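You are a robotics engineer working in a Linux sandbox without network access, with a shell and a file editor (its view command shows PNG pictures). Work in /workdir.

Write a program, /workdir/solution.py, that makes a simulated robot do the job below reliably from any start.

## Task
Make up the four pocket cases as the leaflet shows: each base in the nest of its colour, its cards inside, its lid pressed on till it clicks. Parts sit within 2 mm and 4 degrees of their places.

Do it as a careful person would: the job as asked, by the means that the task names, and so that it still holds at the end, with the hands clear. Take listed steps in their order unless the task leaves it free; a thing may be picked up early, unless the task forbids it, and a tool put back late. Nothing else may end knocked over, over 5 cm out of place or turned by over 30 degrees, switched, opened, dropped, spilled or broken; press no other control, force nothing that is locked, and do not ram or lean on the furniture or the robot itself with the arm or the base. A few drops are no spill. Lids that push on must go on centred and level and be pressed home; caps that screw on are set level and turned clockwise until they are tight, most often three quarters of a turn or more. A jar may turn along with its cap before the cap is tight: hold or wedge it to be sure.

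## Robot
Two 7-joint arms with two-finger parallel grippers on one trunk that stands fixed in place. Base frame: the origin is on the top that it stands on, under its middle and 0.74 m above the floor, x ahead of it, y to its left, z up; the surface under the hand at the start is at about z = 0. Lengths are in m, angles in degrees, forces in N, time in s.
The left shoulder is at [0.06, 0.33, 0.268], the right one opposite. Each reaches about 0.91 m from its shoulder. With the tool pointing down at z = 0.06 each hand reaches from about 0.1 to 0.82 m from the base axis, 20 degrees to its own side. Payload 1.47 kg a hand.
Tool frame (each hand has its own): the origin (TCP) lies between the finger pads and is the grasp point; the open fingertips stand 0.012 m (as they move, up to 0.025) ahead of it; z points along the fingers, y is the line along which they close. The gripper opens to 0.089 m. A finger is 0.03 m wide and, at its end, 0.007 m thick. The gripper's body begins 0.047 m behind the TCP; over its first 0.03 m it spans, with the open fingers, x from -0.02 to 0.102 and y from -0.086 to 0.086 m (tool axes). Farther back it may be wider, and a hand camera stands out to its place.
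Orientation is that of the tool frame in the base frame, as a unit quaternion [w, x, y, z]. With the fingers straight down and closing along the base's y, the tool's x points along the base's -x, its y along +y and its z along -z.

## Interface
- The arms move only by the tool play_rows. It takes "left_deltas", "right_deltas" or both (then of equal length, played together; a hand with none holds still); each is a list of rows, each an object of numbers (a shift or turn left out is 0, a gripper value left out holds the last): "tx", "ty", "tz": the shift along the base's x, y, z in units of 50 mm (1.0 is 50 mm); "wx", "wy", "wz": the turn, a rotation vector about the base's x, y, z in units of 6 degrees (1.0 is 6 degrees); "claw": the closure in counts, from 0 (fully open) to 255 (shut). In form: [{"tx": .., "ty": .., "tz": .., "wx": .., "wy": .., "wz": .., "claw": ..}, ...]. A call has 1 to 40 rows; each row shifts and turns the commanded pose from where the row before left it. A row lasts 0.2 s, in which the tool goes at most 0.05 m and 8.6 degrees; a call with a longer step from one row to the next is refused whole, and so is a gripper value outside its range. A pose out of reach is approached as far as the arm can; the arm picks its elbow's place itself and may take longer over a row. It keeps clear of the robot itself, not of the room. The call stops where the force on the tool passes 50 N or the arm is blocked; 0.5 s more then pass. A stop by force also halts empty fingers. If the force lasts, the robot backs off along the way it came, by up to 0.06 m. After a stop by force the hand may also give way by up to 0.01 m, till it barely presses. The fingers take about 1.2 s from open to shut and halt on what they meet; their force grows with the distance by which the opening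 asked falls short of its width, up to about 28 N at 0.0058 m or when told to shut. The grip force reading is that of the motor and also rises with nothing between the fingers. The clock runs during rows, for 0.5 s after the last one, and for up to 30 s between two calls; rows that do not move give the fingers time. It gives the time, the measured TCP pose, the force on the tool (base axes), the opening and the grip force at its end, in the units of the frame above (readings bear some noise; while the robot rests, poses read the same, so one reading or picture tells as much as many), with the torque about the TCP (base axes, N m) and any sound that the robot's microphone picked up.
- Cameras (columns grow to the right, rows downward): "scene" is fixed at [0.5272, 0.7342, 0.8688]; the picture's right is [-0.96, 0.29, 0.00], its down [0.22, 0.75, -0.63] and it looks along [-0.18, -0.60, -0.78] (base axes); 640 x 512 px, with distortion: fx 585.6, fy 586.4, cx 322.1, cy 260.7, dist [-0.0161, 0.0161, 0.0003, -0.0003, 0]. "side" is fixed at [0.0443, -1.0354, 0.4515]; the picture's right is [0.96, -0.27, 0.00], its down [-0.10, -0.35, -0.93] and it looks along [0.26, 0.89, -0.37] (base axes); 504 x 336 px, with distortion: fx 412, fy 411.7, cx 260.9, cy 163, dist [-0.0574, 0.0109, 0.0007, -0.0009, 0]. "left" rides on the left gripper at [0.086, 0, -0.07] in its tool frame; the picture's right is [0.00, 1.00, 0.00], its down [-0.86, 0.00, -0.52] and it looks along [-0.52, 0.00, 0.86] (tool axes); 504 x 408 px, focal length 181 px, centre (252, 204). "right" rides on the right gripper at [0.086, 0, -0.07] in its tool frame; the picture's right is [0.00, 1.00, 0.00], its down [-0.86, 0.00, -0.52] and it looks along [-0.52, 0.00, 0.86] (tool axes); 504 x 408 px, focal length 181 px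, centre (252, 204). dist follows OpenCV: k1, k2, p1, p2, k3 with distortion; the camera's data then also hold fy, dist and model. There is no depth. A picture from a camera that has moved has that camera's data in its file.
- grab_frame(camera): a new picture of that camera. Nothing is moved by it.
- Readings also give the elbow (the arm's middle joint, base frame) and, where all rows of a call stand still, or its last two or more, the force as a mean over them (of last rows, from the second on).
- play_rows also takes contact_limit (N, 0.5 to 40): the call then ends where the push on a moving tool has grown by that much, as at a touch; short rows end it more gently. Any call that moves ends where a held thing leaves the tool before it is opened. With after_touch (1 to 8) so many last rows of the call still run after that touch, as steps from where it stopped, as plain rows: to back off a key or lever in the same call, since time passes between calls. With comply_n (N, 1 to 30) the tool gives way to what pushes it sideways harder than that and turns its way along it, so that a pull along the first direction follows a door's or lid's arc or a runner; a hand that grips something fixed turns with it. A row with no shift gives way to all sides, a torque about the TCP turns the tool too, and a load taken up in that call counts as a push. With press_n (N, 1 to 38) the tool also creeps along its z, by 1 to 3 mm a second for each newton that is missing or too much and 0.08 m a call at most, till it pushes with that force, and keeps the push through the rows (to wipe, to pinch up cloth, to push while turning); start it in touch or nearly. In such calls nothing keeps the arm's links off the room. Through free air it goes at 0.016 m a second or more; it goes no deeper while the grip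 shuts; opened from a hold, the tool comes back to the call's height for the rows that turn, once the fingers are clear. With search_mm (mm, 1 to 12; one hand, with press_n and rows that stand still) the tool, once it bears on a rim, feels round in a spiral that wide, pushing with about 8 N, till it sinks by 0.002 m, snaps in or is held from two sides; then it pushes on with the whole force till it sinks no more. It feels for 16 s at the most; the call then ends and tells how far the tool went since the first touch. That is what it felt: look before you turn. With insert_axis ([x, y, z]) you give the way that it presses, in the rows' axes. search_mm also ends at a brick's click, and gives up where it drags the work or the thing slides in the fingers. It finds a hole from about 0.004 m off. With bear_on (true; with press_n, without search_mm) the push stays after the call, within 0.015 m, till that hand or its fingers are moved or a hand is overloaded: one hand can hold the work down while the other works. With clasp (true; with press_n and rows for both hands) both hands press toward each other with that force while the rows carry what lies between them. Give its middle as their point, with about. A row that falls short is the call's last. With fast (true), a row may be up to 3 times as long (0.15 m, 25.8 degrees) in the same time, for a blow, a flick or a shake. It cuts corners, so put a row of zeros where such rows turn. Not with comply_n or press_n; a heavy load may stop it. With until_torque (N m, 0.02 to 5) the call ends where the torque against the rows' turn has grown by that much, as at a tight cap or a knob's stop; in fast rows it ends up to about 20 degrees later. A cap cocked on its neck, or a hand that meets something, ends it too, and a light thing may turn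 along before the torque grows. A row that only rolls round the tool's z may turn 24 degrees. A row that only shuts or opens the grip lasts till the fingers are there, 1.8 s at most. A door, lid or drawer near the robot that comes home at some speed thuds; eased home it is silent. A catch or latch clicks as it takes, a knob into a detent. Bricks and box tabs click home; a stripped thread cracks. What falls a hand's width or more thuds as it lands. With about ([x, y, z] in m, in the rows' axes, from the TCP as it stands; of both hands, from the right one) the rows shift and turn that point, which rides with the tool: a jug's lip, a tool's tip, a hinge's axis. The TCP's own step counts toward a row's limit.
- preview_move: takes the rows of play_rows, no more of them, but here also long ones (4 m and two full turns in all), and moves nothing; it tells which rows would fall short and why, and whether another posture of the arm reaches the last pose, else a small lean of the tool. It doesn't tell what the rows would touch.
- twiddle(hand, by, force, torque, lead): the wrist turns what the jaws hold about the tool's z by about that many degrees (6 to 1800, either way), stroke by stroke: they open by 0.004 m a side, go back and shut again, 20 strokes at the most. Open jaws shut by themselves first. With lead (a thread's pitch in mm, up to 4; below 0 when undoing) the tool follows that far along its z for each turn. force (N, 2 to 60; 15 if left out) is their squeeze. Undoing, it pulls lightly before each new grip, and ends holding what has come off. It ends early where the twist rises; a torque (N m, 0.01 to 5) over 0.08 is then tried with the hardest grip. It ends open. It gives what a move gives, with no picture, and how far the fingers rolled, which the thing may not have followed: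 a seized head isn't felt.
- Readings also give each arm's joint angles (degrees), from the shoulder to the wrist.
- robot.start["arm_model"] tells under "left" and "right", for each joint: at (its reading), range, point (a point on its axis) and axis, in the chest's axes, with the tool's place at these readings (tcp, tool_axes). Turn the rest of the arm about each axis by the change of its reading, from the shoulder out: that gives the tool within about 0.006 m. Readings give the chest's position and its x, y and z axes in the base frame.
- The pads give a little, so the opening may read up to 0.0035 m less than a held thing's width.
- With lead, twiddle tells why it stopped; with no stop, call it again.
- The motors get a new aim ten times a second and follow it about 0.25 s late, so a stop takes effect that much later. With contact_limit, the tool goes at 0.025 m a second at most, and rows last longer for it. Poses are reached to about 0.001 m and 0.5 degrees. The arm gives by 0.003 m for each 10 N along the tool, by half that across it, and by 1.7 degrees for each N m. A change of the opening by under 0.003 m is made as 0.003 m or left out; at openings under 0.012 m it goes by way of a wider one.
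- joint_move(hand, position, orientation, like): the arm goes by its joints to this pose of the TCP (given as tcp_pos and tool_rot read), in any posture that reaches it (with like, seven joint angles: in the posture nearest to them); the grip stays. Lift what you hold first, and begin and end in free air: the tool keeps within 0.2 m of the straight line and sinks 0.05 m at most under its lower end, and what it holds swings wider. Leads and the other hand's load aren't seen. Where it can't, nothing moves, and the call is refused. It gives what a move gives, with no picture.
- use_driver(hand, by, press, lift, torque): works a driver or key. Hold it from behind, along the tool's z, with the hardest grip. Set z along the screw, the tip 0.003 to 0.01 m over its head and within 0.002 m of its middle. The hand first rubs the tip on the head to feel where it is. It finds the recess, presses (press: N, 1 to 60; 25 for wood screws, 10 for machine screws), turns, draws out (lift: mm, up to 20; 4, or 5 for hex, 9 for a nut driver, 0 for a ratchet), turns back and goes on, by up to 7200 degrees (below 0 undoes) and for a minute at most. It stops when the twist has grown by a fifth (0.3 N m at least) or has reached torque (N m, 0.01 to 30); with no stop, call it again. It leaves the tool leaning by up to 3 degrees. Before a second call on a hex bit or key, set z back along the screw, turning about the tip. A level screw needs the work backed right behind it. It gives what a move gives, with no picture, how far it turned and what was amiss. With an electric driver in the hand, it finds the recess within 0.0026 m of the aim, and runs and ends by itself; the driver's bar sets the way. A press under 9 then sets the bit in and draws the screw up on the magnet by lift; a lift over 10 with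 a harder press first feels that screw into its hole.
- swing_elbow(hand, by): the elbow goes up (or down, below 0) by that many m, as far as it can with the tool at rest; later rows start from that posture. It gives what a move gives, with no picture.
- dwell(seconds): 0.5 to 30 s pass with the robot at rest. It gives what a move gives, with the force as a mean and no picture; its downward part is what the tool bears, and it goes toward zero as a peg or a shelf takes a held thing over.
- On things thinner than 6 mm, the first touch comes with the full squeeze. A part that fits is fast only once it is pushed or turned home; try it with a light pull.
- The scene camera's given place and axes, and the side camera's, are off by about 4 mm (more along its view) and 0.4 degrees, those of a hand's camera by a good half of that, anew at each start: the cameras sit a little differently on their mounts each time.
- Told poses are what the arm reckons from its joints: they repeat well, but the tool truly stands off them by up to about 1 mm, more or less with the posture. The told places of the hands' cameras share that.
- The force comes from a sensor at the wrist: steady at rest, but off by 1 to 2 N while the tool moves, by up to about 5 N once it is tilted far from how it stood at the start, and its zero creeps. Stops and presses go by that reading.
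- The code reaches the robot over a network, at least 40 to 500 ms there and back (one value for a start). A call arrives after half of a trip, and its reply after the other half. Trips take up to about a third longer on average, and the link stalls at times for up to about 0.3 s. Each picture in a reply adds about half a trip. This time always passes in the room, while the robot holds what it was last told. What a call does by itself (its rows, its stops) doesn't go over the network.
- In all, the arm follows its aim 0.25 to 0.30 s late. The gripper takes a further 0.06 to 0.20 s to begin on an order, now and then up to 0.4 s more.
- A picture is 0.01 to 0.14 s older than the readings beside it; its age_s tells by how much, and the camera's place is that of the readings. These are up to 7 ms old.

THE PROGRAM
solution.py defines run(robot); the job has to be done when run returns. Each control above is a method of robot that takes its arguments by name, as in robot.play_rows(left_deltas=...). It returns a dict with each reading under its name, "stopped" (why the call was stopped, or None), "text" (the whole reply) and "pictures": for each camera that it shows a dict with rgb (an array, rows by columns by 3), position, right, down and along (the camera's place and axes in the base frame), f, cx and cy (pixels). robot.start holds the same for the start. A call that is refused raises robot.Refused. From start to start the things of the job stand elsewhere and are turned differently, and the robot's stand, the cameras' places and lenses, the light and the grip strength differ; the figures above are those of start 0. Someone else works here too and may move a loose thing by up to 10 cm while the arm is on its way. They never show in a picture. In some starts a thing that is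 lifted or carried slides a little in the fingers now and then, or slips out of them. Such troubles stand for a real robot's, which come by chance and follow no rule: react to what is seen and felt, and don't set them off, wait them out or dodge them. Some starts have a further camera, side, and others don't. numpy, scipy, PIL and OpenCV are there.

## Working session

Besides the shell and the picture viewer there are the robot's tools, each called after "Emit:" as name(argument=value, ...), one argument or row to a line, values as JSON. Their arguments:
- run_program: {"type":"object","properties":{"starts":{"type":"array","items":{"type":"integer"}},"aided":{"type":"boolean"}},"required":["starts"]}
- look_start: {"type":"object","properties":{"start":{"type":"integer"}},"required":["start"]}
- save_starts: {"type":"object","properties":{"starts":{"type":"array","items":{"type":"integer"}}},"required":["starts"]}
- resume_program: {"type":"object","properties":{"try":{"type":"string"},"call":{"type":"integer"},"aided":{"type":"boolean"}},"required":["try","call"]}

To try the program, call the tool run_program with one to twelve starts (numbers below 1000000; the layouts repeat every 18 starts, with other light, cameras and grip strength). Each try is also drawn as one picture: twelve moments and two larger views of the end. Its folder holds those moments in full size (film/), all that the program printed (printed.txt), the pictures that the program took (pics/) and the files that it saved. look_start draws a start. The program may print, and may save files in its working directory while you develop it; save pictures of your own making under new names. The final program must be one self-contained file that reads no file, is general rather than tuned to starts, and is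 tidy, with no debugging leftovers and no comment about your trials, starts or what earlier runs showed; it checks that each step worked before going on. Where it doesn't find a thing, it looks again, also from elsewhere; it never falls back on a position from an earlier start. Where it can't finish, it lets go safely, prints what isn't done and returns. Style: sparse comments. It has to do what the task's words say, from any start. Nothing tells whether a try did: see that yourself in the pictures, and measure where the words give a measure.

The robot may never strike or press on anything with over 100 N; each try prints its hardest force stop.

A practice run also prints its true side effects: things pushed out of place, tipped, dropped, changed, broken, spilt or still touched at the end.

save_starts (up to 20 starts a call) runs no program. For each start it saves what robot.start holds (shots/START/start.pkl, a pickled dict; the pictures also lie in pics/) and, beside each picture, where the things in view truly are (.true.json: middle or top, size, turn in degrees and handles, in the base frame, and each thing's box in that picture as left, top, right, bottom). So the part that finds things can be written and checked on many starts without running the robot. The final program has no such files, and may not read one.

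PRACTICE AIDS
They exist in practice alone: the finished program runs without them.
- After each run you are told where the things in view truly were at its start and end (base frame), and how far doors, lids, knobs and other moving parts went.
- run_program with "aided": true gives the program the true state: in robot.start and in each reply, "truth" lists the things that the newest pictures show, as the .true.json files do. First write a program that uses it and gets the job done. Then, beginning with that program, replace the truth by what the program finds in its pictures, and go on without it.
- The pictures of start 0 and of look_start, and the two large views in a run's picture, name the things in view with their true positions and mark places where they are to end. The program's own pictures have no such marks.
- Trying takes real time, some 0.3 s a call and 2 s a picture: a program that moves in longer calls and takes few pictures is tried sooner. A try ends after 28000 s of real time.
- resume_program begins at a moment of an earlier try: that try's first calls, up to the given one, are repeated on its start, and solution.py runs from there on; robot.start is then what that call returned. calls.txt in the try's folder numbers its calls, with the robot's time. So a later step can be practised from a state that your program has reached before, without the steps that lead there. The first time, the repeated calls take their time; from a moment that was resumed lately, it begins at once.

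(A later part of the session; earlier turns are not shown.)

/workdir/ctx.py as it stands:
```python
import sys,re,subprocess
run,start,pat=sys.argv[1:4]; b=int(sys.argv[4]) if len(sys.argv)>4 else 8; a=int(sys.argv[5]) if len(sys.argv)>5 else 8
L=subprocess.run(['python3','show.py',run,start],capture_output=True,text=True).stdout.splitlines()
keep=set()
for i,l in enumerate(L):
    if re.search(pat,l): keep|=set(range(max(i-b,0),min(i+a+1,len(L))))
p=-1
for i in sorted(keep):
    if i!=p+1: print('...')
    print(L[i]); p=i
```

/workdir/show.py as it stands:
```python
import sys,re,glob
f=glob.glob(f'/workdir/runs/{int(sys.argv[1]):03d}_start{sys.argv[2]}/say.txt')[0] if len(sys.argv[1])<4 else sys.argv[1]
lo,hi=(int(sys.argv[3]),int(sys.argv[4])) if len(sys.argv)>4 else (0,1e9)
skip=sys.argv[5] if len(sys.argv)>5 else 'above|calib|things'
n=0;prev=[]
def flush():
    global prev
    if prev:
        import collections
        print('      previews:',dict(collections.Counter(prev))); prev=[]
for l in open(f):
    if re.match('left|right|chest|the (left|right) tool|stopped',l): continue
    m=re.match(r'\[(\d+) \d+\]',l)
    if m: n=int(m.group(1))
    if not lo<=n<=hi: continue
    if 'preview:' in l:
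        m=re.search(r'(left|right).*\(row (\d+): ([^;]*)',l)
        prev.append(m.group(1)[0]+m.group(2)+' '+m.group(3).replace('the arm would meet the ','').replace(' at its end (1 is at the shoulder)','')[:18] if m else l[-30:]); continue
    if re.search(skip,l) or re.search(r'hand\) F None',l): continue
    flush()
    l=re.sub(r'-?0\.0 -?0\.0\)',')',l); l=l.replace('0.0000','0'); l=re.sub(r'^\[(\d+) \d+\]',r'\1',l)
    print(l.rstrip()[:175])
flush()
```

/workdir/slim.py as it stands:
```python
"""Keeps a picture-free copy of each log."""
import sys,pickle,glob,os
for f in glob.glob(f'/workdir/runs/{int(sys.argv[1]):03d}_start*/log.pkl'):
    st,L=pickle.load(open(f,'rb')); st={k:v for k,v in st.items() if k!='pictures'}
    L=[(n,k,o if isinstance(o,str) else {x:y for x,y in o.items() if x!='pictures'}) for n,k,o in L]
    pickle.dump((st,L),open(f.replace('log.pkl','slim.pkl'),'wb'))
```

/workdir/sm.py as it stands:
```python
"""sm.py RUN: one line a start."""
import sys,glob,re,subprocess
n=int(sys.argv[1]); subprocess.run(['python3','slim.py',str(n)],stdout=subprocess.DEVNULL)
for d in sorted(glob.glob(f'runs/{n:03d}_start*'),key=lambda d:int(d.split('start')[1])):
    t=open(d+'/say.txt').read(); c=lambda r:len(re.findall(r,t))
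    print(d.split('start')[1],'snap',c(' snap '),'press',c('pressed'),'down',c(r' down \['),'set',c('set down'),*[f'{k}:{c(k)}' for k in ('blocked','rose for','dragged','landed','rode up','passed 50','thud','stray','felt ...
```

Emit:
run_program(
  starts=[734977,301502,875217,423115,938222,814673,872995,769352,625443,34397,549450,915538],
)

```text
start 734977: the program ran to its end; ended at 522 s after 286 calls; force stops 0; side effects: none; picture: runs/025_start734977/film.png
truly, at the start (base frame, m): red pocket case base middle [0.27, -0.186, 0.009], turned -88.0 degrees; white card pack middle [0.576, 0.298, 0.011], turned -142.0 degrees; blue pocket case base middle [0.144, 0.209, 0.009], turned -138.0 degrees; yellow card pack middle [0.398, -0.279, 0.011], turned -71.0 degrees; green pocket case base middle [0.437, 0.221, 0.009], turned -171.0 degrees; pink card pack middle [0.131, -0.194, 0.011], turned -146.0 degrees; black pocket case base middle [0.401, -0.13, 0.009], turned -101.0 degrees; teal card pack middle [0.312, 0.256, 0.011], turned -168.0 degrees; red pocket case lid middle [0.202, -0.418, 0.013], turned 136.0 degrees; blue pocket case lid middle [0.403, 0.417, 0.013], turned -161.0 degrees; green pocket case lid middle [0.132, 0.458, 0.013], turned 36.0 degrees; black pocket case lid middle [0.405, -0.444, 0.013], turned -43.0 degrees; leaflet middle [0.633, -0.04, 0.133], turned -86.0 degrees
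truly, at the end (base frame, m): red pocket case base middle [0.417, 0.103, 0.018], turned -90.0 degrees; white card pack middle [0.417, 0.102, 0.025], turned -90.0 degrees; blue pocket case base middle [0.417, -0.002, 0.018], turned -90.0 degrees; yellow card pack middle [0.417, -0.002, 0.025], turned -90.0 degrees; green pocket case base middle [0.293, 0.102, 0.018], turned 90.0 degrees; black pocket case base middle [0.293, -0.001, 0.018], turned -90.0 degrees; red pocket case lid middle [0.417, 0.103, 0.027], turned -90.0 degrees; blue pocket case lid middle [0.417, -0.002, 0.027], turned 90.0 degrees; green pocket case lid middle [0.293, 0.102, 0.027], turned -90.0 degrees; black pocket case lid middle [0.293, -0.001, 0.027], turned 90.0 degrees

start 301502: the program ran to its end; ended at 791 s after 499 calls; force stops 0; side effects: none; picture: runs/025_start301502/film.png
truly, at the start (base frame, m): red pocket case base middle [0.114, -0.072, 0.009], turned -3.0 degrees; white card pack middle [0.372, 0.347, 0.011], turned -94.0 degrees; blue pocket case base middle [0.215, 0.229, 0.009], turned 88.0 degrees; yellow card pack middle [0.311, -0.297, 0.011], turned -111.0 degrees; green pocket case base middle [0.42, 0.225, 0.009], turned -122.0 degrees; pink card pack middle [0.215, -0.184, 0.011], turned 99.0 degrees; black pocket case base middle [0.407, -0.174, 0.009], turned -36.0 degrees; teal card pack middle [0.268, 0.352, 0.011], turned -159.0 degrees; red pocket case lid middle [0.22, -0.427, 0.013], turned -26.0 degrees; blue pocket case lid middle [0.346, 0.495, 0.013], turned 136.0 degrees; green pocket case lid middle [0.109, 0.448, 0.013], turned 122.0 degrees; black pocket case lid middle [0.374, -0.469, 0.013], turned 103.0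 degrees; leaflet middle [0.609, 0.06, 0.133], turned -90.0 degrees
truly, at the end (base frame, m): red pocket case base middle [0.367, 0.103, 0.018], turned 90.0 degrees; white card pack middle [0.368, 0.103, 0.025], turned -90.0 degrees; blue pocket case base middle [0.367, -0.002, 0.018], turned 90.0 degrees; green pocket case base middle [0.243, 0.102, 0.018], turned -90.0 degrees; black pocket case base middle [0.243, -0.001, 0.018], turned 90.0 degrees; teal card pack middle [0.243, -0.001, 0.025], turned -90.0 degrees; red pocket case lid middle [0.367, 0.103, 0.027], turned 90.0 degrees; blue pocket case lid middle [0.367, -0.002, 0.027], turned 90.0 degrees; green pocket case lid middle [0.243, 0.102, 0.027], turned 90.0 degrees; black pocket case lid middle [0.243, -0.001, 0.027], turned -90.0 degrees
black base: it has shifted in the fingers
black base: it has shifted in the fingers
black base: it has shifted in the fingers
black base: it has shifted in the fingers
black base: it has shifted in the fingers
black base: it has shifted in the fingers
black base: it has shifted in the fingers
black base: it has shifted in the fingers
black base: it has shifted in the fingers

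start 875217: the program ran to its end; ended at 709 s after 502 calls; force stops 0; side effects: none; picture: runs/025_start875217/film.png
truly, at the start (base frame, m): red pocket case base middle [0.326, -0.176, 0.009], turned -88.0 degrees; white card pack middle [0.334, 0.583, 0.011], turned 10.0 degrees; blue pocket case base middle [0.274, 0.344, 0.009], turned 23.0 degrees; yellow card pack middle [0.067, -0.204, 0.011], turned 97.0 degrees; green pocket case base middle [0.429, 0.344, 0.009], turned -108.0 degrees; pink card pack middle [0.277, -0.282, 0.011], turned 165.0 degrees; black pocket case base middle [0.433, -0.055, 0.009], turned -80.0 degrees; teal card pack middle [0.175, 0.412, 0.011], turned 10.0 degrees; red pocket case lid middle [0.148, 0.058, 0.013], turned 22.0 degrees; blue pocket case lid middle [0.461, 0.637, 0.013], turned -107.0 degrees; green pocket case lid middle [0.194, 0.656, 0.013], turned 15.0 degrees; black pocket case lid middle [0.458, -0.196, 0.013], turned 118.0 degrees; leaflet middle [0.639, 0.071, 0.133], turned -92.0 degrees
truly, at the end (base frame, m): red pocket case base middle [0.417, 0.202, 0.018], turned -90.0 degrees; white card pack middle [0.417, 0.202, 0.025], turned -90.0 degrees; blue pocket case base middle [0.417, 0.098, 0.018], turned -90.0 degrees; green pocket case base middle [0.293, 0.202, 0.018], turned -90.0 degrees; pink card pack middle [0.293, 0.202, 0.025], turned -90.0 degrees; black pocket case base middle [0.293, 0.099, 0.018], turned -90.0 degrees; teal card pack middle [0.293, 0.099, 0.025], turned -90.0 degrees; red pocket case lid middle [0.417, 0.202, 0.027], turned 90.0 degrees; blue pocket case lid middle [0.417, 0.098, 0.027], turned -90.0 degrees; green pocket case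 lid middle [0.293, 0.202, 0.027], turned -90.0 degrees; black pocket case lid middle [0.293, 0.099, 0.027], turned 90.0 degrees
red base: it slipped out of the fingers
black base: it slipped out of the fingers
yellow card pack: it slipped out of the fingers
yellow card pack: it slipped out of the fingers
green lid: it has shifted in the fingers
blue lid: it slipped out of the fingers
black lid: it slipped out of the fingers

start 423115: the program ran to its end; ended at 582 s after 350 calls; force stops 0; side effects: none; picture: runs/025_start423115/film.png
truly, at the start (base frame, m): red pocket case base middle [0.136, -0.009, 0.009], turned -155.0 degrees; white card pack middle [0.484, 0.509, 0.011], turned -71.0 degrees; blue pocket case base middle [0.26, 0.392, 0.009], turned 150.0 degrees; yellow card pack middle [0.358, -0.048, 0.011], turned -135.0 degrees; green pocket case base middle [0.403, 0.415, 0.009], turned -97.0 degrees; pink card pack middle [0.253, -0.101, 0.011], turned -23.0 degrees; black pocket case base middle [0.371, -0.173, 0.009], turned 4.0 degrees; teal card pack middle [0.118, 0.441, 0.011], turned -100.0 degrees; red pocket case lid middle [0.06, -0.14, 0.013], turned 124.0 degrees; blue pocket case lid middle [0.266, 0.519, 0.013], turned -108.0 degrees; green pocket case lid middle [0.16, 0.66, 0.013], turned -90.0 degrees; black pocket case lid middle [0.097, 0.12, 0.013], turned 161.0 degrees; leaflet middle [0.589, 0.215, 0.133], turned -94.0 degrees
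truly, at the end (base frame, m): red pocket case base middle [0.367, 0.252, 0.018], turned -90.0 degrees; white card pack middle [0.368, 0.252, 0.025], turned -90.0 degrees; blue pocket case base middle [0.367, 0.148, 0.018], turned 90.0 degrees; yellow card pack middle [0.367, 0.148, 0.025], turned -90.0 degrees; green pocket case base middle [0.243, 0.252, 0.018], turned -90.0 degrees; pink card pack middle [0.243, 0.252, 0.025], turned -90.0 degrees; black pocket case base middle [0.243, 0.148, 0.018], turned 90.0 degrees; teal card pack middle [0.244, 0.149, 0.025], turned -90.0 degrees; red pocket case lid middle [0.367, 0.252, 0.027], turned -90.0 degrees; blue pocket case lid middle [0.367, 0.148, 0.027], turned -90.0 degrees; green pocket case lid middle [0.243, 0.252, 0.027], turned 90.0 degrees; black pocket case lid middle [0.243, 0.148, 0.027], turned 90.0 degrees
blue base: it didn't go in

start 938222: the program ran to its end; ended at 841 s after 479 calls; force stops 0; side effects: none; picture: runs/025_start938222/film.png
truly, at the start (base frame, m): red pocket case base middle [0.12, -0.096, 0.009], turned 96.0 degrees; white card pack middle [0.433, 0.445, 0.011], turned 169.0 degrees; blue pocket case base middle [0.215, 0.34, 0.009], turned 41.0 degrees; yellow card pack middle [0.356, -0.223, 0.011], turned 35.0 degrees; green pocket case base middle [0.362, 0.295, 0.009], turned -88.0 degrees; pink card pack middle [0.163, -0.198, 0.011], turned -98.0 degrees; black pocket case base middle [0.286, -0.088, 0.009], turned 18.0 degrees; teal card pack middle [0.019, 0.459, 0.011], turned -1.0 degrees; red pocket case lid middle [0.227, -0.338, 0.013], turned -133.0 degrees; blue pocket case lid middle [0.409, 0.554, 0.013], turned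 -91.0 degrees; green pocket case lid middle [0.21, 0.529, 0.013], turned 9.0 degrees; black pocket case lid middle [0.384, -0.392, 0.013], turned -37.0 degrees; leaflet middle [0.588, 0.078, 0.133], turned -95.0 degrees
truly, at the end (base frame, m): red pocket case base middle [0.367, 0.152, 0.018], turned 90.0 degrees; white card pack middle [0.368, 0.152, 0.025], turned -90.0 degrees; blue pocket case base middle [0.367, 0.048, 0.018], turned -90.0 degrees; yellow card pack middle [0.367, 0.048, 0.025], turned -90.0 degrees; green pocket case base middle [0.243, 0.152, 0.018], turned -90.0 degrees; pink card pack middle [0.244, 0.152, 0.025], turned -90.0 degrees; black pocket case base middle [0.243, 0.049, 0.018], turned 90.0 degrees; teal card pack middle [0.244, 0.049, 0.025], turned -90.0 degrees; red pocket case lid middle [0.367, 0.152, 0.027], turned -90.0 degrees; blue pocket case lid middle [0.367, 0.048, 0.027], turned -90.0 degrees; green pocket case lid middle [0.243, 0.152, 0.027], turned -90.0 degrees; black pocket case lid middle [0.243, 0.049, 0.027], turned 90.0 degrees
teal card pack: the fingers met something
teal card pack: neither hand can take it as it lies
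teal card pack: neither hand can take it as it lies
teal card pack: neither hand can take it as it lies
teal card pack: neither hand can take it as it lies
teal card pack: neither hand can take it as it lies
teal card pack: neither hand can take it as it lies
teal card pack: neither hand can take it as it lies
teal card pack: neither hand can take it as it lies
teal card pack: neither hand can take it as it lies

start 814673: the program ran to its end; ended at 801 s after 423 calls; force stops 0; side effects: none; picture: runs/025_start814673/film.png
truly, at the start (base frame, m): red pocket case base middle [0.112, -0.009, 0.009], turned -176.0 degrees; white card pack middle [0.45, 0.399, 0.011], turned 75.0 degrees; blue pocket case base middle [0.187, 0.248, 0.009], turned 171.0 degrees; yellow card pack middle [0.319, -0.259, 0.011], turned -103.0 degrees; green pocket case base middle [0.36, 0.229, 0.009], turned 75.0 degrees; pink card pack middle [0.036, -0.204, 0.011], turned 57.0 degrees; black pocket case base middle [0.309, -0.156, 0.009], turned -180.0 degrees; teal card pack middle [0.188, 0.372, 0.011], turned -114.0 degrees; red pocket case lid middle [0.205, -0.367, 0.013], turned 25.0 degrees; blue pocket case lid middle [0.421, 0.537, 0.013], turned -22.0 degrees; green pocket case lid middle [0.234, 0.511, 0.013], turned -173.0 degrees; black pocket case lid middle [0.341, -0.424, 0.013], turned -6.0 degrees; leaflet middle [0.59, 0.071, 0.133], turned -86.0 degrees
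truly, at the end (base frame, m): red pocket case base middle [0.367, 0.103, 0.018], turned 90.0 degrees; white card pack middle [0.368, 0.103, 0.025], turned -90.0 degrees; blue pocket case base middle [0.367, -0.002, 0.018], turned 90.0 degrees; yellow card pack middle [0.368, -0.002, 0.025], turned -90.0 degrees; green pocket case base middle [0.243, 0.102, 0.018], turned 90.0 degrees; pink card pack middle [0.244, 0.101, 0.025], turned -90.0 degrees; black pocket case base middle [0.243, -0.001, 0.018], turned -90.0 degrees; teal card pack middle [0.244, -0.002, 0.025], turned -90.0 degrees; red pocket case lid middle [0.367, 0.103, 0.027], turned 90.0 degrees; blue pocket case lid middle [0.367, -0.002, 0.027], turned -90.0 degrees; green pocket case lid middle [0.243, 0.102, 0.027], turned 90.0 degrees; black pocket case lid middle [0.243, -0.001, 0.027], turned 90.0 degrees
red base: the fingers didn't shut on it
blue base: it slipped out of the fingers

start 872995: the program ran to its end; ended at 485 s after 344 calls; force stops 0; side effects: none; picture: runs/025_start872995/film.png
truly, at the start (base frame, m): red pocket case base middle [0.472, -0.391, 0.009], turned 121.0 degrees; white card pack middle [0.289, 0.125, 0.011], turned 112.0 degrees; blue pocket case base middle [0.191, -0.186, 0.009], turned 124.0 degrees; yellow card pack middle [0.769, -0.263, 0.011], turned 138.0 degrees; green pocket case base middle [0.327, 0.003, 0.009], turned 149.0 degrees; pink card pack middle [0.371, -0.501, 0.011], turned -134.0 degrees; black pocket case base middle [0.61, -0.333, 0.009], turned 61.0 degrees; teal card pack middle [0.18, 0.023, 0.011], turned -24.0 degrees; red pocket case lid middle [0.516, -0.55, 0.013], turned 163.0 degrees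; blue pocket case lid middle [0.163, 0.194, 0.013], turned -1.0 degrees; green pocket case lid middle [0.0, 0.125, 0.013], turned 131.0 degrees; black pocket case lid middle [0.724, -0.466, 0.013], turned 40.0 degrees; leaflet middle [0.616, 0.0, 0.133], turned -41.0 degrees
truly, at the end (base frame, m): red pocket case base middle [0.435, -0.128, 0.018], turned 135.0 degrees; white card pack middle [0.435, -0.127, 0.025], turned -45.0 degrees; blue pocket case base middle [0.509, -0.201, 0.018], turned 135.0 degrees; yellow card pack middle [0.509, -0.202, 0.025], turned -45.0 degrees; green pocket case base middle [0.348, -0.216, 0.018], turned 135.0 degrees; pink card pack middle [0.348, -0.216, 0.025], turned -45.0 degrees; black pocket case base middle [0.421, -0.289, 0.018], turned 135.0 degrees; teal card pack middle [0.421, -0.29, 0.025], turned -45.0 degrees; red pocket case lid middle [0.435, -0.128, 0.027], turned 135.0 degrees; blue pocket case lid middle [0.509, -0.201, 0.027], turned -45.0 degrees; green pocket case lid middle [0.348, -0.216, 0.027], turned 135.0 degrees; black pocket case lid middle [0.421, -0.289, 0.027], turned 135.0 degrees; leaflet middle [0.616, 0.0, 0.133], turned -41.0 degrees
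blue base: the arm didn't get down to it
green lid: it slipped out of the fingers
blue lid: it has shifted in the fingers

start 769352: the program ran to its end; ended at 582 s after 327 calls; force stops 0; side effects: none; picture: runs/025_start769352/film.png
truly, at the start (base frame, m): red pocket case base middle [0.2, -0.324, 0.009], turned -27.0 degrees; white card pack middle [0.459, 0.192, 0.011], turned -53.0 degrees; blue pocket case base middle [0.258, 0.064, 0.009], turned 97.0 degrees; yellow card pack middle [0.48, -0.436, 0.011], turned -22.0 degrees; green pocket case base middle [0.392, 0.071, 0.009], turned 112.0 degrees; pink card pack middle [0.145, -0.463, 0.011], turned -156.0 degrees; black pocket case base middle [0.326, -0.374, 0.009], turned -145.0 degrees; teal card pack middle [0.095, 0.035, 0.011], turned -174.0 degrees; red pocket case lid middle [0.283, -0.54, 0.013], turned 135.0 degrees; blue pocket case lid middle [0.393, 0.34, 0.013], turned -41.0 degrees; green pocket case lid middle [0.225, 0.237, 0.013], turned -18.0 degrees; black pocket case lid middle [0.581, -0.544, 0.013], turned -98.0 degrees; leaflet middle [0.62, -0.136, 0.133], turned -100.0 degrees
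truly, at the end (base frame, m): red pocket case base middle [0.417, -0.098, 0.018], turned -90.0 degrees; white card pack middle [0.418, -0.098, 0.025], turned -90.0 degrees; blue pocket case base middle [0.417, -0.202, 0.018], turned -90.0 degrees; yellow card pack middle [0.417, -0.203, 0.025], turned -90.0 degrees; green pocket case base middle [0.293, -0.098, 0.018], turned 90.0 degrees; pink card pack middle [0.293, -0.098, 0.025], turned -90.0 degrees; black pocket case base middle [0.293, -0.202, 0.018], turned -90.0 degrees; teal card pack middle [0.293, -0.202, 0.025], turned -90.0 degrees; red pocket case lid middle [0.417, -0.098, 0.027], turned -90.0 degrees; blue pocket case lid middle [0.417, -0.202, 0.027], turned -90.0 degrees; green pocket case lid middle [0.293, -0.098, 0.027], turned -90.0 degrees; black pocket case lid middle [0.293, -0.202, 0.027], turned -90.0 degrees
blue lid: it has shifted in the fingers

start 625443: the program ran to its end; ended at 508 s after 341 calls; force stops 0; side effects: none; picture: runs/025_start625443/film.png
truly, at the start (base frame, m): red pocket case base middle [0.096, -0.217, 0.009], turned -78.0 degrees; white card pack middle [0.406, 0.257, 0.011], turned -82.0 degrees; blue pocket case base middle [0.169, 0.087, 0.009], turned -90.0 degrees; yellow card pack middle [0.457, -0.26, 0.011], turned 2.0 degrees; green pocket case base middle [0.411, 0.144, 0.009], turned 29.0 degrees; pink card pack middle [0.252, -0.384, 0.011], turned -178.0 degrees; black pocket case base middle [0.232, -0.245, 0.009], turned -169.0 degrees; teal card pack middle [0.193, 0.24, 0.011], turned -78.0 degrees; red pocket case lid middle [0.174, -0.548, 0.013], turned 104.0 degrees; blue pocket case lid middle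 [0.443, 0.407, 0.013], turned 26.0 degrees; green pocket case lid middle [0.187, 0.383, 0.013], turned 31.0 degrees; black pocket case lid middle [0.53, -0.462, 0.013], turned 173.0 degrees; leaflet middle [0.646, -0.092, 0.133], turned -87.0 degrees
truly, at the end (base frame, m): red pocket case base middle [0.417, 0.003, 0.018], turned -90.0 degrees; white card pack middle [0.417, 0.003, 0.025], turned -90.0 degrees; blue pocket case base middle [0.418, -0.102, 0.018], turned -90.0 degrees; yellow card pack middle [0.418, -0.103, 0.025], turned -90.0 degrees; green pocket case base middle [0.293, 0.002, 0.018], turned 90.0 degrees; pink card pack middle [0.294, 0.002, 0.025], turned -90.0 degrees; black pocket case base middle [0.293, -0.101, 0.018], turned -90.0 degrees; teal card pack middle [0.293, -0.101, 0.025], turned -90.0 degrees; red pocket case lid middle [0.417, 0.003, 0.027], turned -90.0 degrees; blue pocket case lid middle [0.418, -0.102, 0.027], turned -90.0 degrees; green pocket case lid middle [0.293, 0.002, 0.027], turned -90.0 degrees; black pocket case lid middle [0.293, -0.101, 0.027], turned -90.0 degrees

start 34397: the program ran to its end; ended at 492 s after 317 calls; force stops 0; side effects: none; picture: runs/025_start34397/film.png
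truly, at the start (base frame, m): red pocket case base middle [0.224, -0.436, 0.009], turned 179.0 degrees; white card pack middle [0.268, 0.25, 0.011], turned -103.0 degrees; blue pocket case base middle [0.099, -0.181, 0.009], turned 133.0 degrees; yellow card pack middle [0.308, -0.577, 0.011], turned 37.0 degrees; green pocket case base middle [0.385, -0.049, 0.009], turned -136.0 degrees; pink card pack middle [0.103, -0.469, 0.011], turned -134.0 degrees; black pocket case base middle [0.41, -0.475, 0.009], turned -92.0 degrees; teal card pack middle [0.126, 0.031, 0.011], turned 145.0 degrees; red pocket case lid middle [0.239, -0.73, 0.013], turned -16.0 degrees; blue pocket case lid middle [0.422, 0.243, 0.013], turned 19.0 degrees; green pocket case lid middle [0.252, 0.147, 0.013], turned -89.0 degrees; black pocket case lid middle [0.485, -0.582, 0.013], turned 114.0 degrees; leaflet middle [0.627, -0.139, 0.133], turned -97.0 degrees
truly, at the end (base frame, m): red pocket case base middle [0.417, -0.198, 0.018], turned 90.0 degrees; white card pack middle [0.418, -0.198, 0.025], turned -90.0 degrees; blue pocket case base middle [0.417, -0.302, 0.018], turned 90.0 degrees; yellow card pack middle [0.418, -0.302, 0.025], turned -90.0 degrees; green pocket case base middle [0.293, -0.198, 0.018], turned -90.0 degrees; pink card pack middle [0.294, -0.198, 0.025], turned -90.0 degrees; black pocket case base middle [0.293, -0.302, 0.018], turned -90.0 degrees; teal card pack middle [0.293, -0.302, 0.025], turned -90.0 degrees; red pocket case lid middle [0.417, -0.198, 0.027], turned 90.0 degrees; blue pocket case lid middle [0.417, -0.302, 0.027], turned -90.0 degrees; green pocket case lid middle [0.293, -0.198, 0.027], turned -90.0 degrees; black pocket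 case lid middle [0.293, -0.302, 0.027], turned 90.0 degrees; green card pocket middle [0.248, 1.078, 0.025], turned -10.0 degrees
red base: neither hand can take it as it lies

start 549450: the program ran to its end; ended at 632 s after 349 calls; force stops 0; side effects: none; picture: runs/025_start549450/film.png
truly, at the start (base frame, m): red pocket case base middle [0.146, -0.161, 0.009], turned -124.0 degrees; white card pack middle [0.27, 0.457, 0.011], turned 65.0 degrees; blue pocket case base middle [0.086, 0.192, 0.009], turned 13.0 degrees; yellow card pack middle [0.464, -0.26, 0.011], turned -66.0 degrees; green pocket case base middle [0.159, 0.057, 0.009], turned 57.0 degrees; pink card pack middle [0.231, -0.36, 0.011], turned 118.0 degrees; black pocket case base middle [0.319, -0.255, 0.009], turned -104.0 degrees; teal card pack middle [0.346, 0.183, 0.011], turned -12.0 degrees; red pocket case lid middle [0.282, -0.489, 0.013], turned -172.0 degrees; blue pocket case lid middle [0.487, 0.179, 0.013], turned -105.0 degrees; green pocket case lid middle [0.347, 0.342, 0.013], turned -69.0 degrees; black pocket case lid middle [0.513, -0.466, 0.013], turned 13.0 degrees; leaflet middle [0.658, -0.081, 0.133], turned -89.0 degrees
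truly, at the end (base frame, m): red pocket case base middle [0.417, 0.003, 0.018], turned -90.0 degrees; white card pack middle [0.418, 0.003, 0.025], turned -90.0 degrees; blue pocket case base middle [0.417, -0.102, 0.018], turned 90.0 degrees; yellow card pack middle [0.418, -0.102, 0.025], turned -90.0 degrees; green pocket case base middle [0.293, 0.002, 0.018], turned 90.0 degrees; pink card pack middle [0.294, 0.002, 0.025], turned -90.0 degrees; black pocket case base middle [0.294, -0.101, 0.018], turned -90.0 degrees; red pocket case lid middle [0.417, 0.003, 0.027], turned -90.0 degrees; blue pocket case lid middle [0.417, -0.102, 0.027], turned -90.0 degrees; green pocket case lid middle [0.293, 0.002, 0.027], turned -90.0 degrees; black pocket case lid middle [0.294, -0.101, 0.027], turned 90.0 degrees
teal card pack: it slipped out of the fingers
red lid: it has shifted in the fingers

start 915538: the program ran to its end; ended at 366 s after 242 calls; force stops 0; side effects: none; picture: runs/025_start915538/film.png
truly, at the start (base frame, m): red pocket case base middle [0.286, -0.354, 0.009], turned 102.0 degrees; white card pack middle [0.318, 0.182, 0.011], turned 50.0 degrees; blue pocket case base middle [0.148, -0.002, 0.009], turned -128.0 degrees; yellow card pack middle [0.425, -0.515, 0.011], turned -92.0 degrees; green pocket case base middle [0.43, 0.057, 0.009], turned 156.0 degrees; pink card pack middle [0.252, -0.46, 0.011], turned -85.0 degrees; black pocket case base middle [0.443, -0.343, 0.009], turned -177.0 degrees; teal card pack middle [0.357, 0.304, 0.011], turned -25.0 degrees; red pocket case lid middle [0.333, -0.624, 0.013], turned -164.0 degrees; blue pocket case lid middle [0.59, 0.26, 0.013], turned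 -125.0 degrees; green pocket case lid middle [0.143, 0.145, 0.013], turned 32.0 degrees; black pocket case lid middle [0.455, -0.673, 0.013], turned 7.0 degrees; leaflet middle [0.618, -0.14, 0.133], turned -95.0 degrees
truly, at the end (base frame, m): red pocket case base middle [0.417, -0.098, 0.018], turned 90.0 degrees; white card pack middle [0.417, -0.097, 0.025], turned -90.0 degrees; blue pocket case base middle [0.417, -0.203, 0.018], turned -90.0 degrees; yellow card pack middle [0.418, -0.203, 0.025], turned -90.0 degrees; green pocket case base middle [0.294, -0.099, 0.018], turned 90.0 degrees; pink card pack middle [0.294, -0.099, 0.025], turned -90.0 degrees; black pocket case base middle [0.293, -0.202, 0.018], turned -90.0 degrees; teal card pack middle [0.293, -0.201, 0.025], turned -90.0 degrees; red pocket case lid middle [0.417, -0.098, 0.027], turned -90.0 degrees; blue pocket case lid middle [0.417, -0.203, 0.027], turned -90.0 degrees; green pocket case lid middle [0.294, -0.099, 0.027], turned 90.0 degrees; black pocket case lid middle [0.293, -0.202, 0.027], turned 90.0 degrees
```

```bash
cd /workdir && python3 sm.py 25
```

```text
34397 snap 4 press 4 down 14 set 3 felt:1 lookout:3 made 0
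301502 snap 4 press 4 down 16 set 10 rose for:2 felt:9 lookout:4 made 0
423115 snap 4 press 4 down 27 set 3 felt:1 lookout:4 made 0
549450 snap 4 press 4 down 21 set 4 stray:1 felt:1 print:1 lookout:2 made 0
625443 snap 4 press 4 down 24 set 3 rose for:2 lookout:2 made 0
734977 snap 4 press 4 down 13 set 2 lookout:2 made 0
769352 snap 4 press 4 down 14 set 4 rose for:1 felt:1 lookout:1 made 0
814673 snap 4 press 4 down 14 set 6 rode up:2 stray:2 felt:2 lookout:2 made 0
872995 snap 4 press 4 down 12 set 2 rose for:1 stray:2 felt:3 lookout:3 made 0
875217 snap 4 press 4 down 12 set 5 stray:6 felt:5 print:2 lookout:1 made 0
915538 snap 4 press 4 down 12 set 0 made 0
938222 snap 4 press 4 down 20 set 3 stray:10 print:1 lookout:4 made 0
```

```bash
cd /workdir; wc -l src/*.py solution.py; python3 ctx.py 25 301502 shifted 4 2 | head -80
```

```text
   126 src/a_head.py
   430 src/b_vision.py
   289 src/c_arm.py
   155 src/d_bench.py
   681 src/e_job.py
    32 src/z_dev.py
  1717 solution.py
  3430 total
...
100 == base black
104 plan right (0.4099 -0.1701 0.0001 | 54.9 ) grip (0.0 0.0 29.3 | 180.0 ) 0.075 turn 180 ev -2.8 w 1.4 [ 24.56   0.38 210.36]
112   in hand 0.0547 (-0.1 -0.4 -0.5 | 0.1 0.1 0.2) sup 0.68 sc 0.65
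114   hover jig (-0.1 0.5 -0.5 | 0.0 ) part (-0.1 -0.1 -0.2 | 0.0 ) [0.73 0.34]
black base: it has shifted in the fingers
114 == base black
118   set down (0.3298 -0.1498 -0.0003 | -180.0 0.2 0.2)
124 plan right (0.3295 -0.1502 -0.0003 | 179.8 ) grip (0.0 0.0 29.3 | 180.0 ) 0.075 turn 180 ev -7.0 w 4.0 [ 33.71   0.32 326.1 ]
129   felt 0.0086
136   in hand 0.0547 (0.1 0.2 -0.0 | -0.1 0.1 -0.2) sup 0.67 sc 0.68
138   hover jig (-0.0 0.6 -0.4 | 0.0 ) part (-0.1 0.0 -0.1 | -0.0 ) [0.69 0.39]
black base: it has shifted in the fingers
138 == base black
142   set down (0.3304 -0.1498 -0.0003 | 179.8 0.0 0.1)
146 plan right (0.3301 -0.1499 -0.0003 | 179.8 ) grip (0.0 0.0 29.3 | 180.0 ) 0.075 turn 180 ev -6.3 w 3.8 [ 33.7    0.32 326.07]
151   felt 0.0089
158   in hand 0.0547 (0.0 -0.0 -0.1 | -0.1 -0.2 -0.1) sup 0.66 sc 0.71
160   hover jig (-0.1 0.5 -0.4 | -0.0 ) part (-0.2 -0.0 -0.3 | -0.0 0.1 0.0) [0.7  0.29]
black base: it has shifted in the fingers
160 == base black
164   set down (0.3306 -0.1502 -0.0003 | 179.9 )
168 plan right (0.3303 -0.1496 -0.0003 | -179.9 ) grip (0.0 0.0 29.3 | 180.0 ) 0.075 turn 180 ev -7.7 w 4.2 [ 33.71   0.32 326.4 ]
173   felt 0.0088
180   in hand 0.0547 (0.5 -0.1 -0.0 | 0.0 -0.1 -0.2) sup 0.65 sc 0.69
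182   hover jig (-0.2 0.7 -0.4 | 0.1 ) part (-0.1 0.0 -0.2 | 0.0 ) [0.69 0.31]
black base: it has shifted in the fingers
182 == base black
186   set down (0.3306 -0.1500 -0.0006 | -180.0 -0.1 -0.1)
190 plan right (0.3305 -0.1500 -0.0003 | -179.8 ) grip (0.0 0.0 29.3 | 180.0 ) 0.075 turn 180 ev -6.2 w 3.8 [ 33.63   0.32 326.61]
195   felt 0.0090
202   in hand 0.0547 (0.3 0.2 -0.1 | -0.1 -0.0 0.1) sup 0.67 sc 0.67
204   hover jig (-0.0 0.5 -0.6 | 0.1 ) part (-0.1 0.0 -0.2 | -0.0 0.1 0.0) [0.72 0.42]
black base: it has shifted in the fingers
204 == base black
208   set down (0.3307 -0.1501 -0 | 179.9 -0.0 -0.1)
212 plan right (0.3306 -0.1499 -0.0003 | -180.0 ) grip (0.0 0.0 29.3 | 180.0 ) 0.075 turn 180 ev -6.3 w 4.1 [ 33.64   0.33 326.38]
217   felt 0.0083
224   in hand 0.0547 (-0.2 -0.2 0.2 | 0.0 -0.1 -0.0) sup 0.63 sc 0.66
226   hover jig (0.0 0.6 -0.3 | 0.0 ) part (-0.1 0.0 -0.3 | 0.1 0.1 0.0) [0.68 0.41]
black base: it has shifted in the fingers
226 == base black
230   set down (0.3306 -0.1499 0 | 179.9 0.0 0.2)
234 plan right (0.3305 -0.1500 -0.0003 | 180.0 ) grip (0.0 0.0 29.3 | 180.0 ) 0.075 turn 180 ev -6.9 w 4.1 [ 33.64   0.32 326.34]
239   felt 0.0087
246   in hand 0.0547 (0.1 -0.1 -0.0 | 0.1 0.0 0.2) sup 0.65 sc 0.66
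248   hover jig (0.1 0.5 -0.4 | 0.0 ) part (-0.1 -0.0 -0.2 | 0.0 ) [0.7  0.38]
black base: it has shifted in the fingers
248 == base black
252   set down (0.3304 -0.1498 -0.0003 | 180.0 -0.1 -0.1)
256 plan right (0.3303 -0.1501 -0.0003 | 179.9 ) grip (0.0 0.0 29.3 | 180.0 ) 0.075 turn 180 ev -7.4 w 4.1 [ 33.65   0.32 326.24]
261   felt 0.0090
268   in hand 0.0547 (-0.1 0.0 0.6 | 0.0 -0.3 -0.1) sup 0.63 sc 0.65
270   hover jig (-0.1 0.5 -0.3 | 0.0 ) part (-0.2 -0.0 -0.2 | 0.0 ) [0.67 0.35]
black base: it has shifted in the fingers
270 == base black
274   set down (0.3299 -0.1498 -0.0005 | 179.9 0.0 -0.1)
278 plan right (0.3297 -0.1499 -0.0003 | 179.9 ) grip (0.0 0.0 29.3 | 180.0 ) 0.075 turn 180 ev -7.1 w 4.1 [ 33.73   0.32 326.22]
283   felt 0.0086
290   in hand 0.0547 (0.4 0.1 0.5 | -0.1 -0.0 -0.3) sup 0.71 sc 0.68
292   hover jig (-0.1 0.8 -0.3 | 0.0 ) part (-0.1 0.0 -0.2 | -0.1 ) [0.74 0.43]
black base: it has shifted in the fingers
292 == base black
296   set down (0.3302 -0.1496 -0.0001 | -179.9 -0.0 0.1)
```

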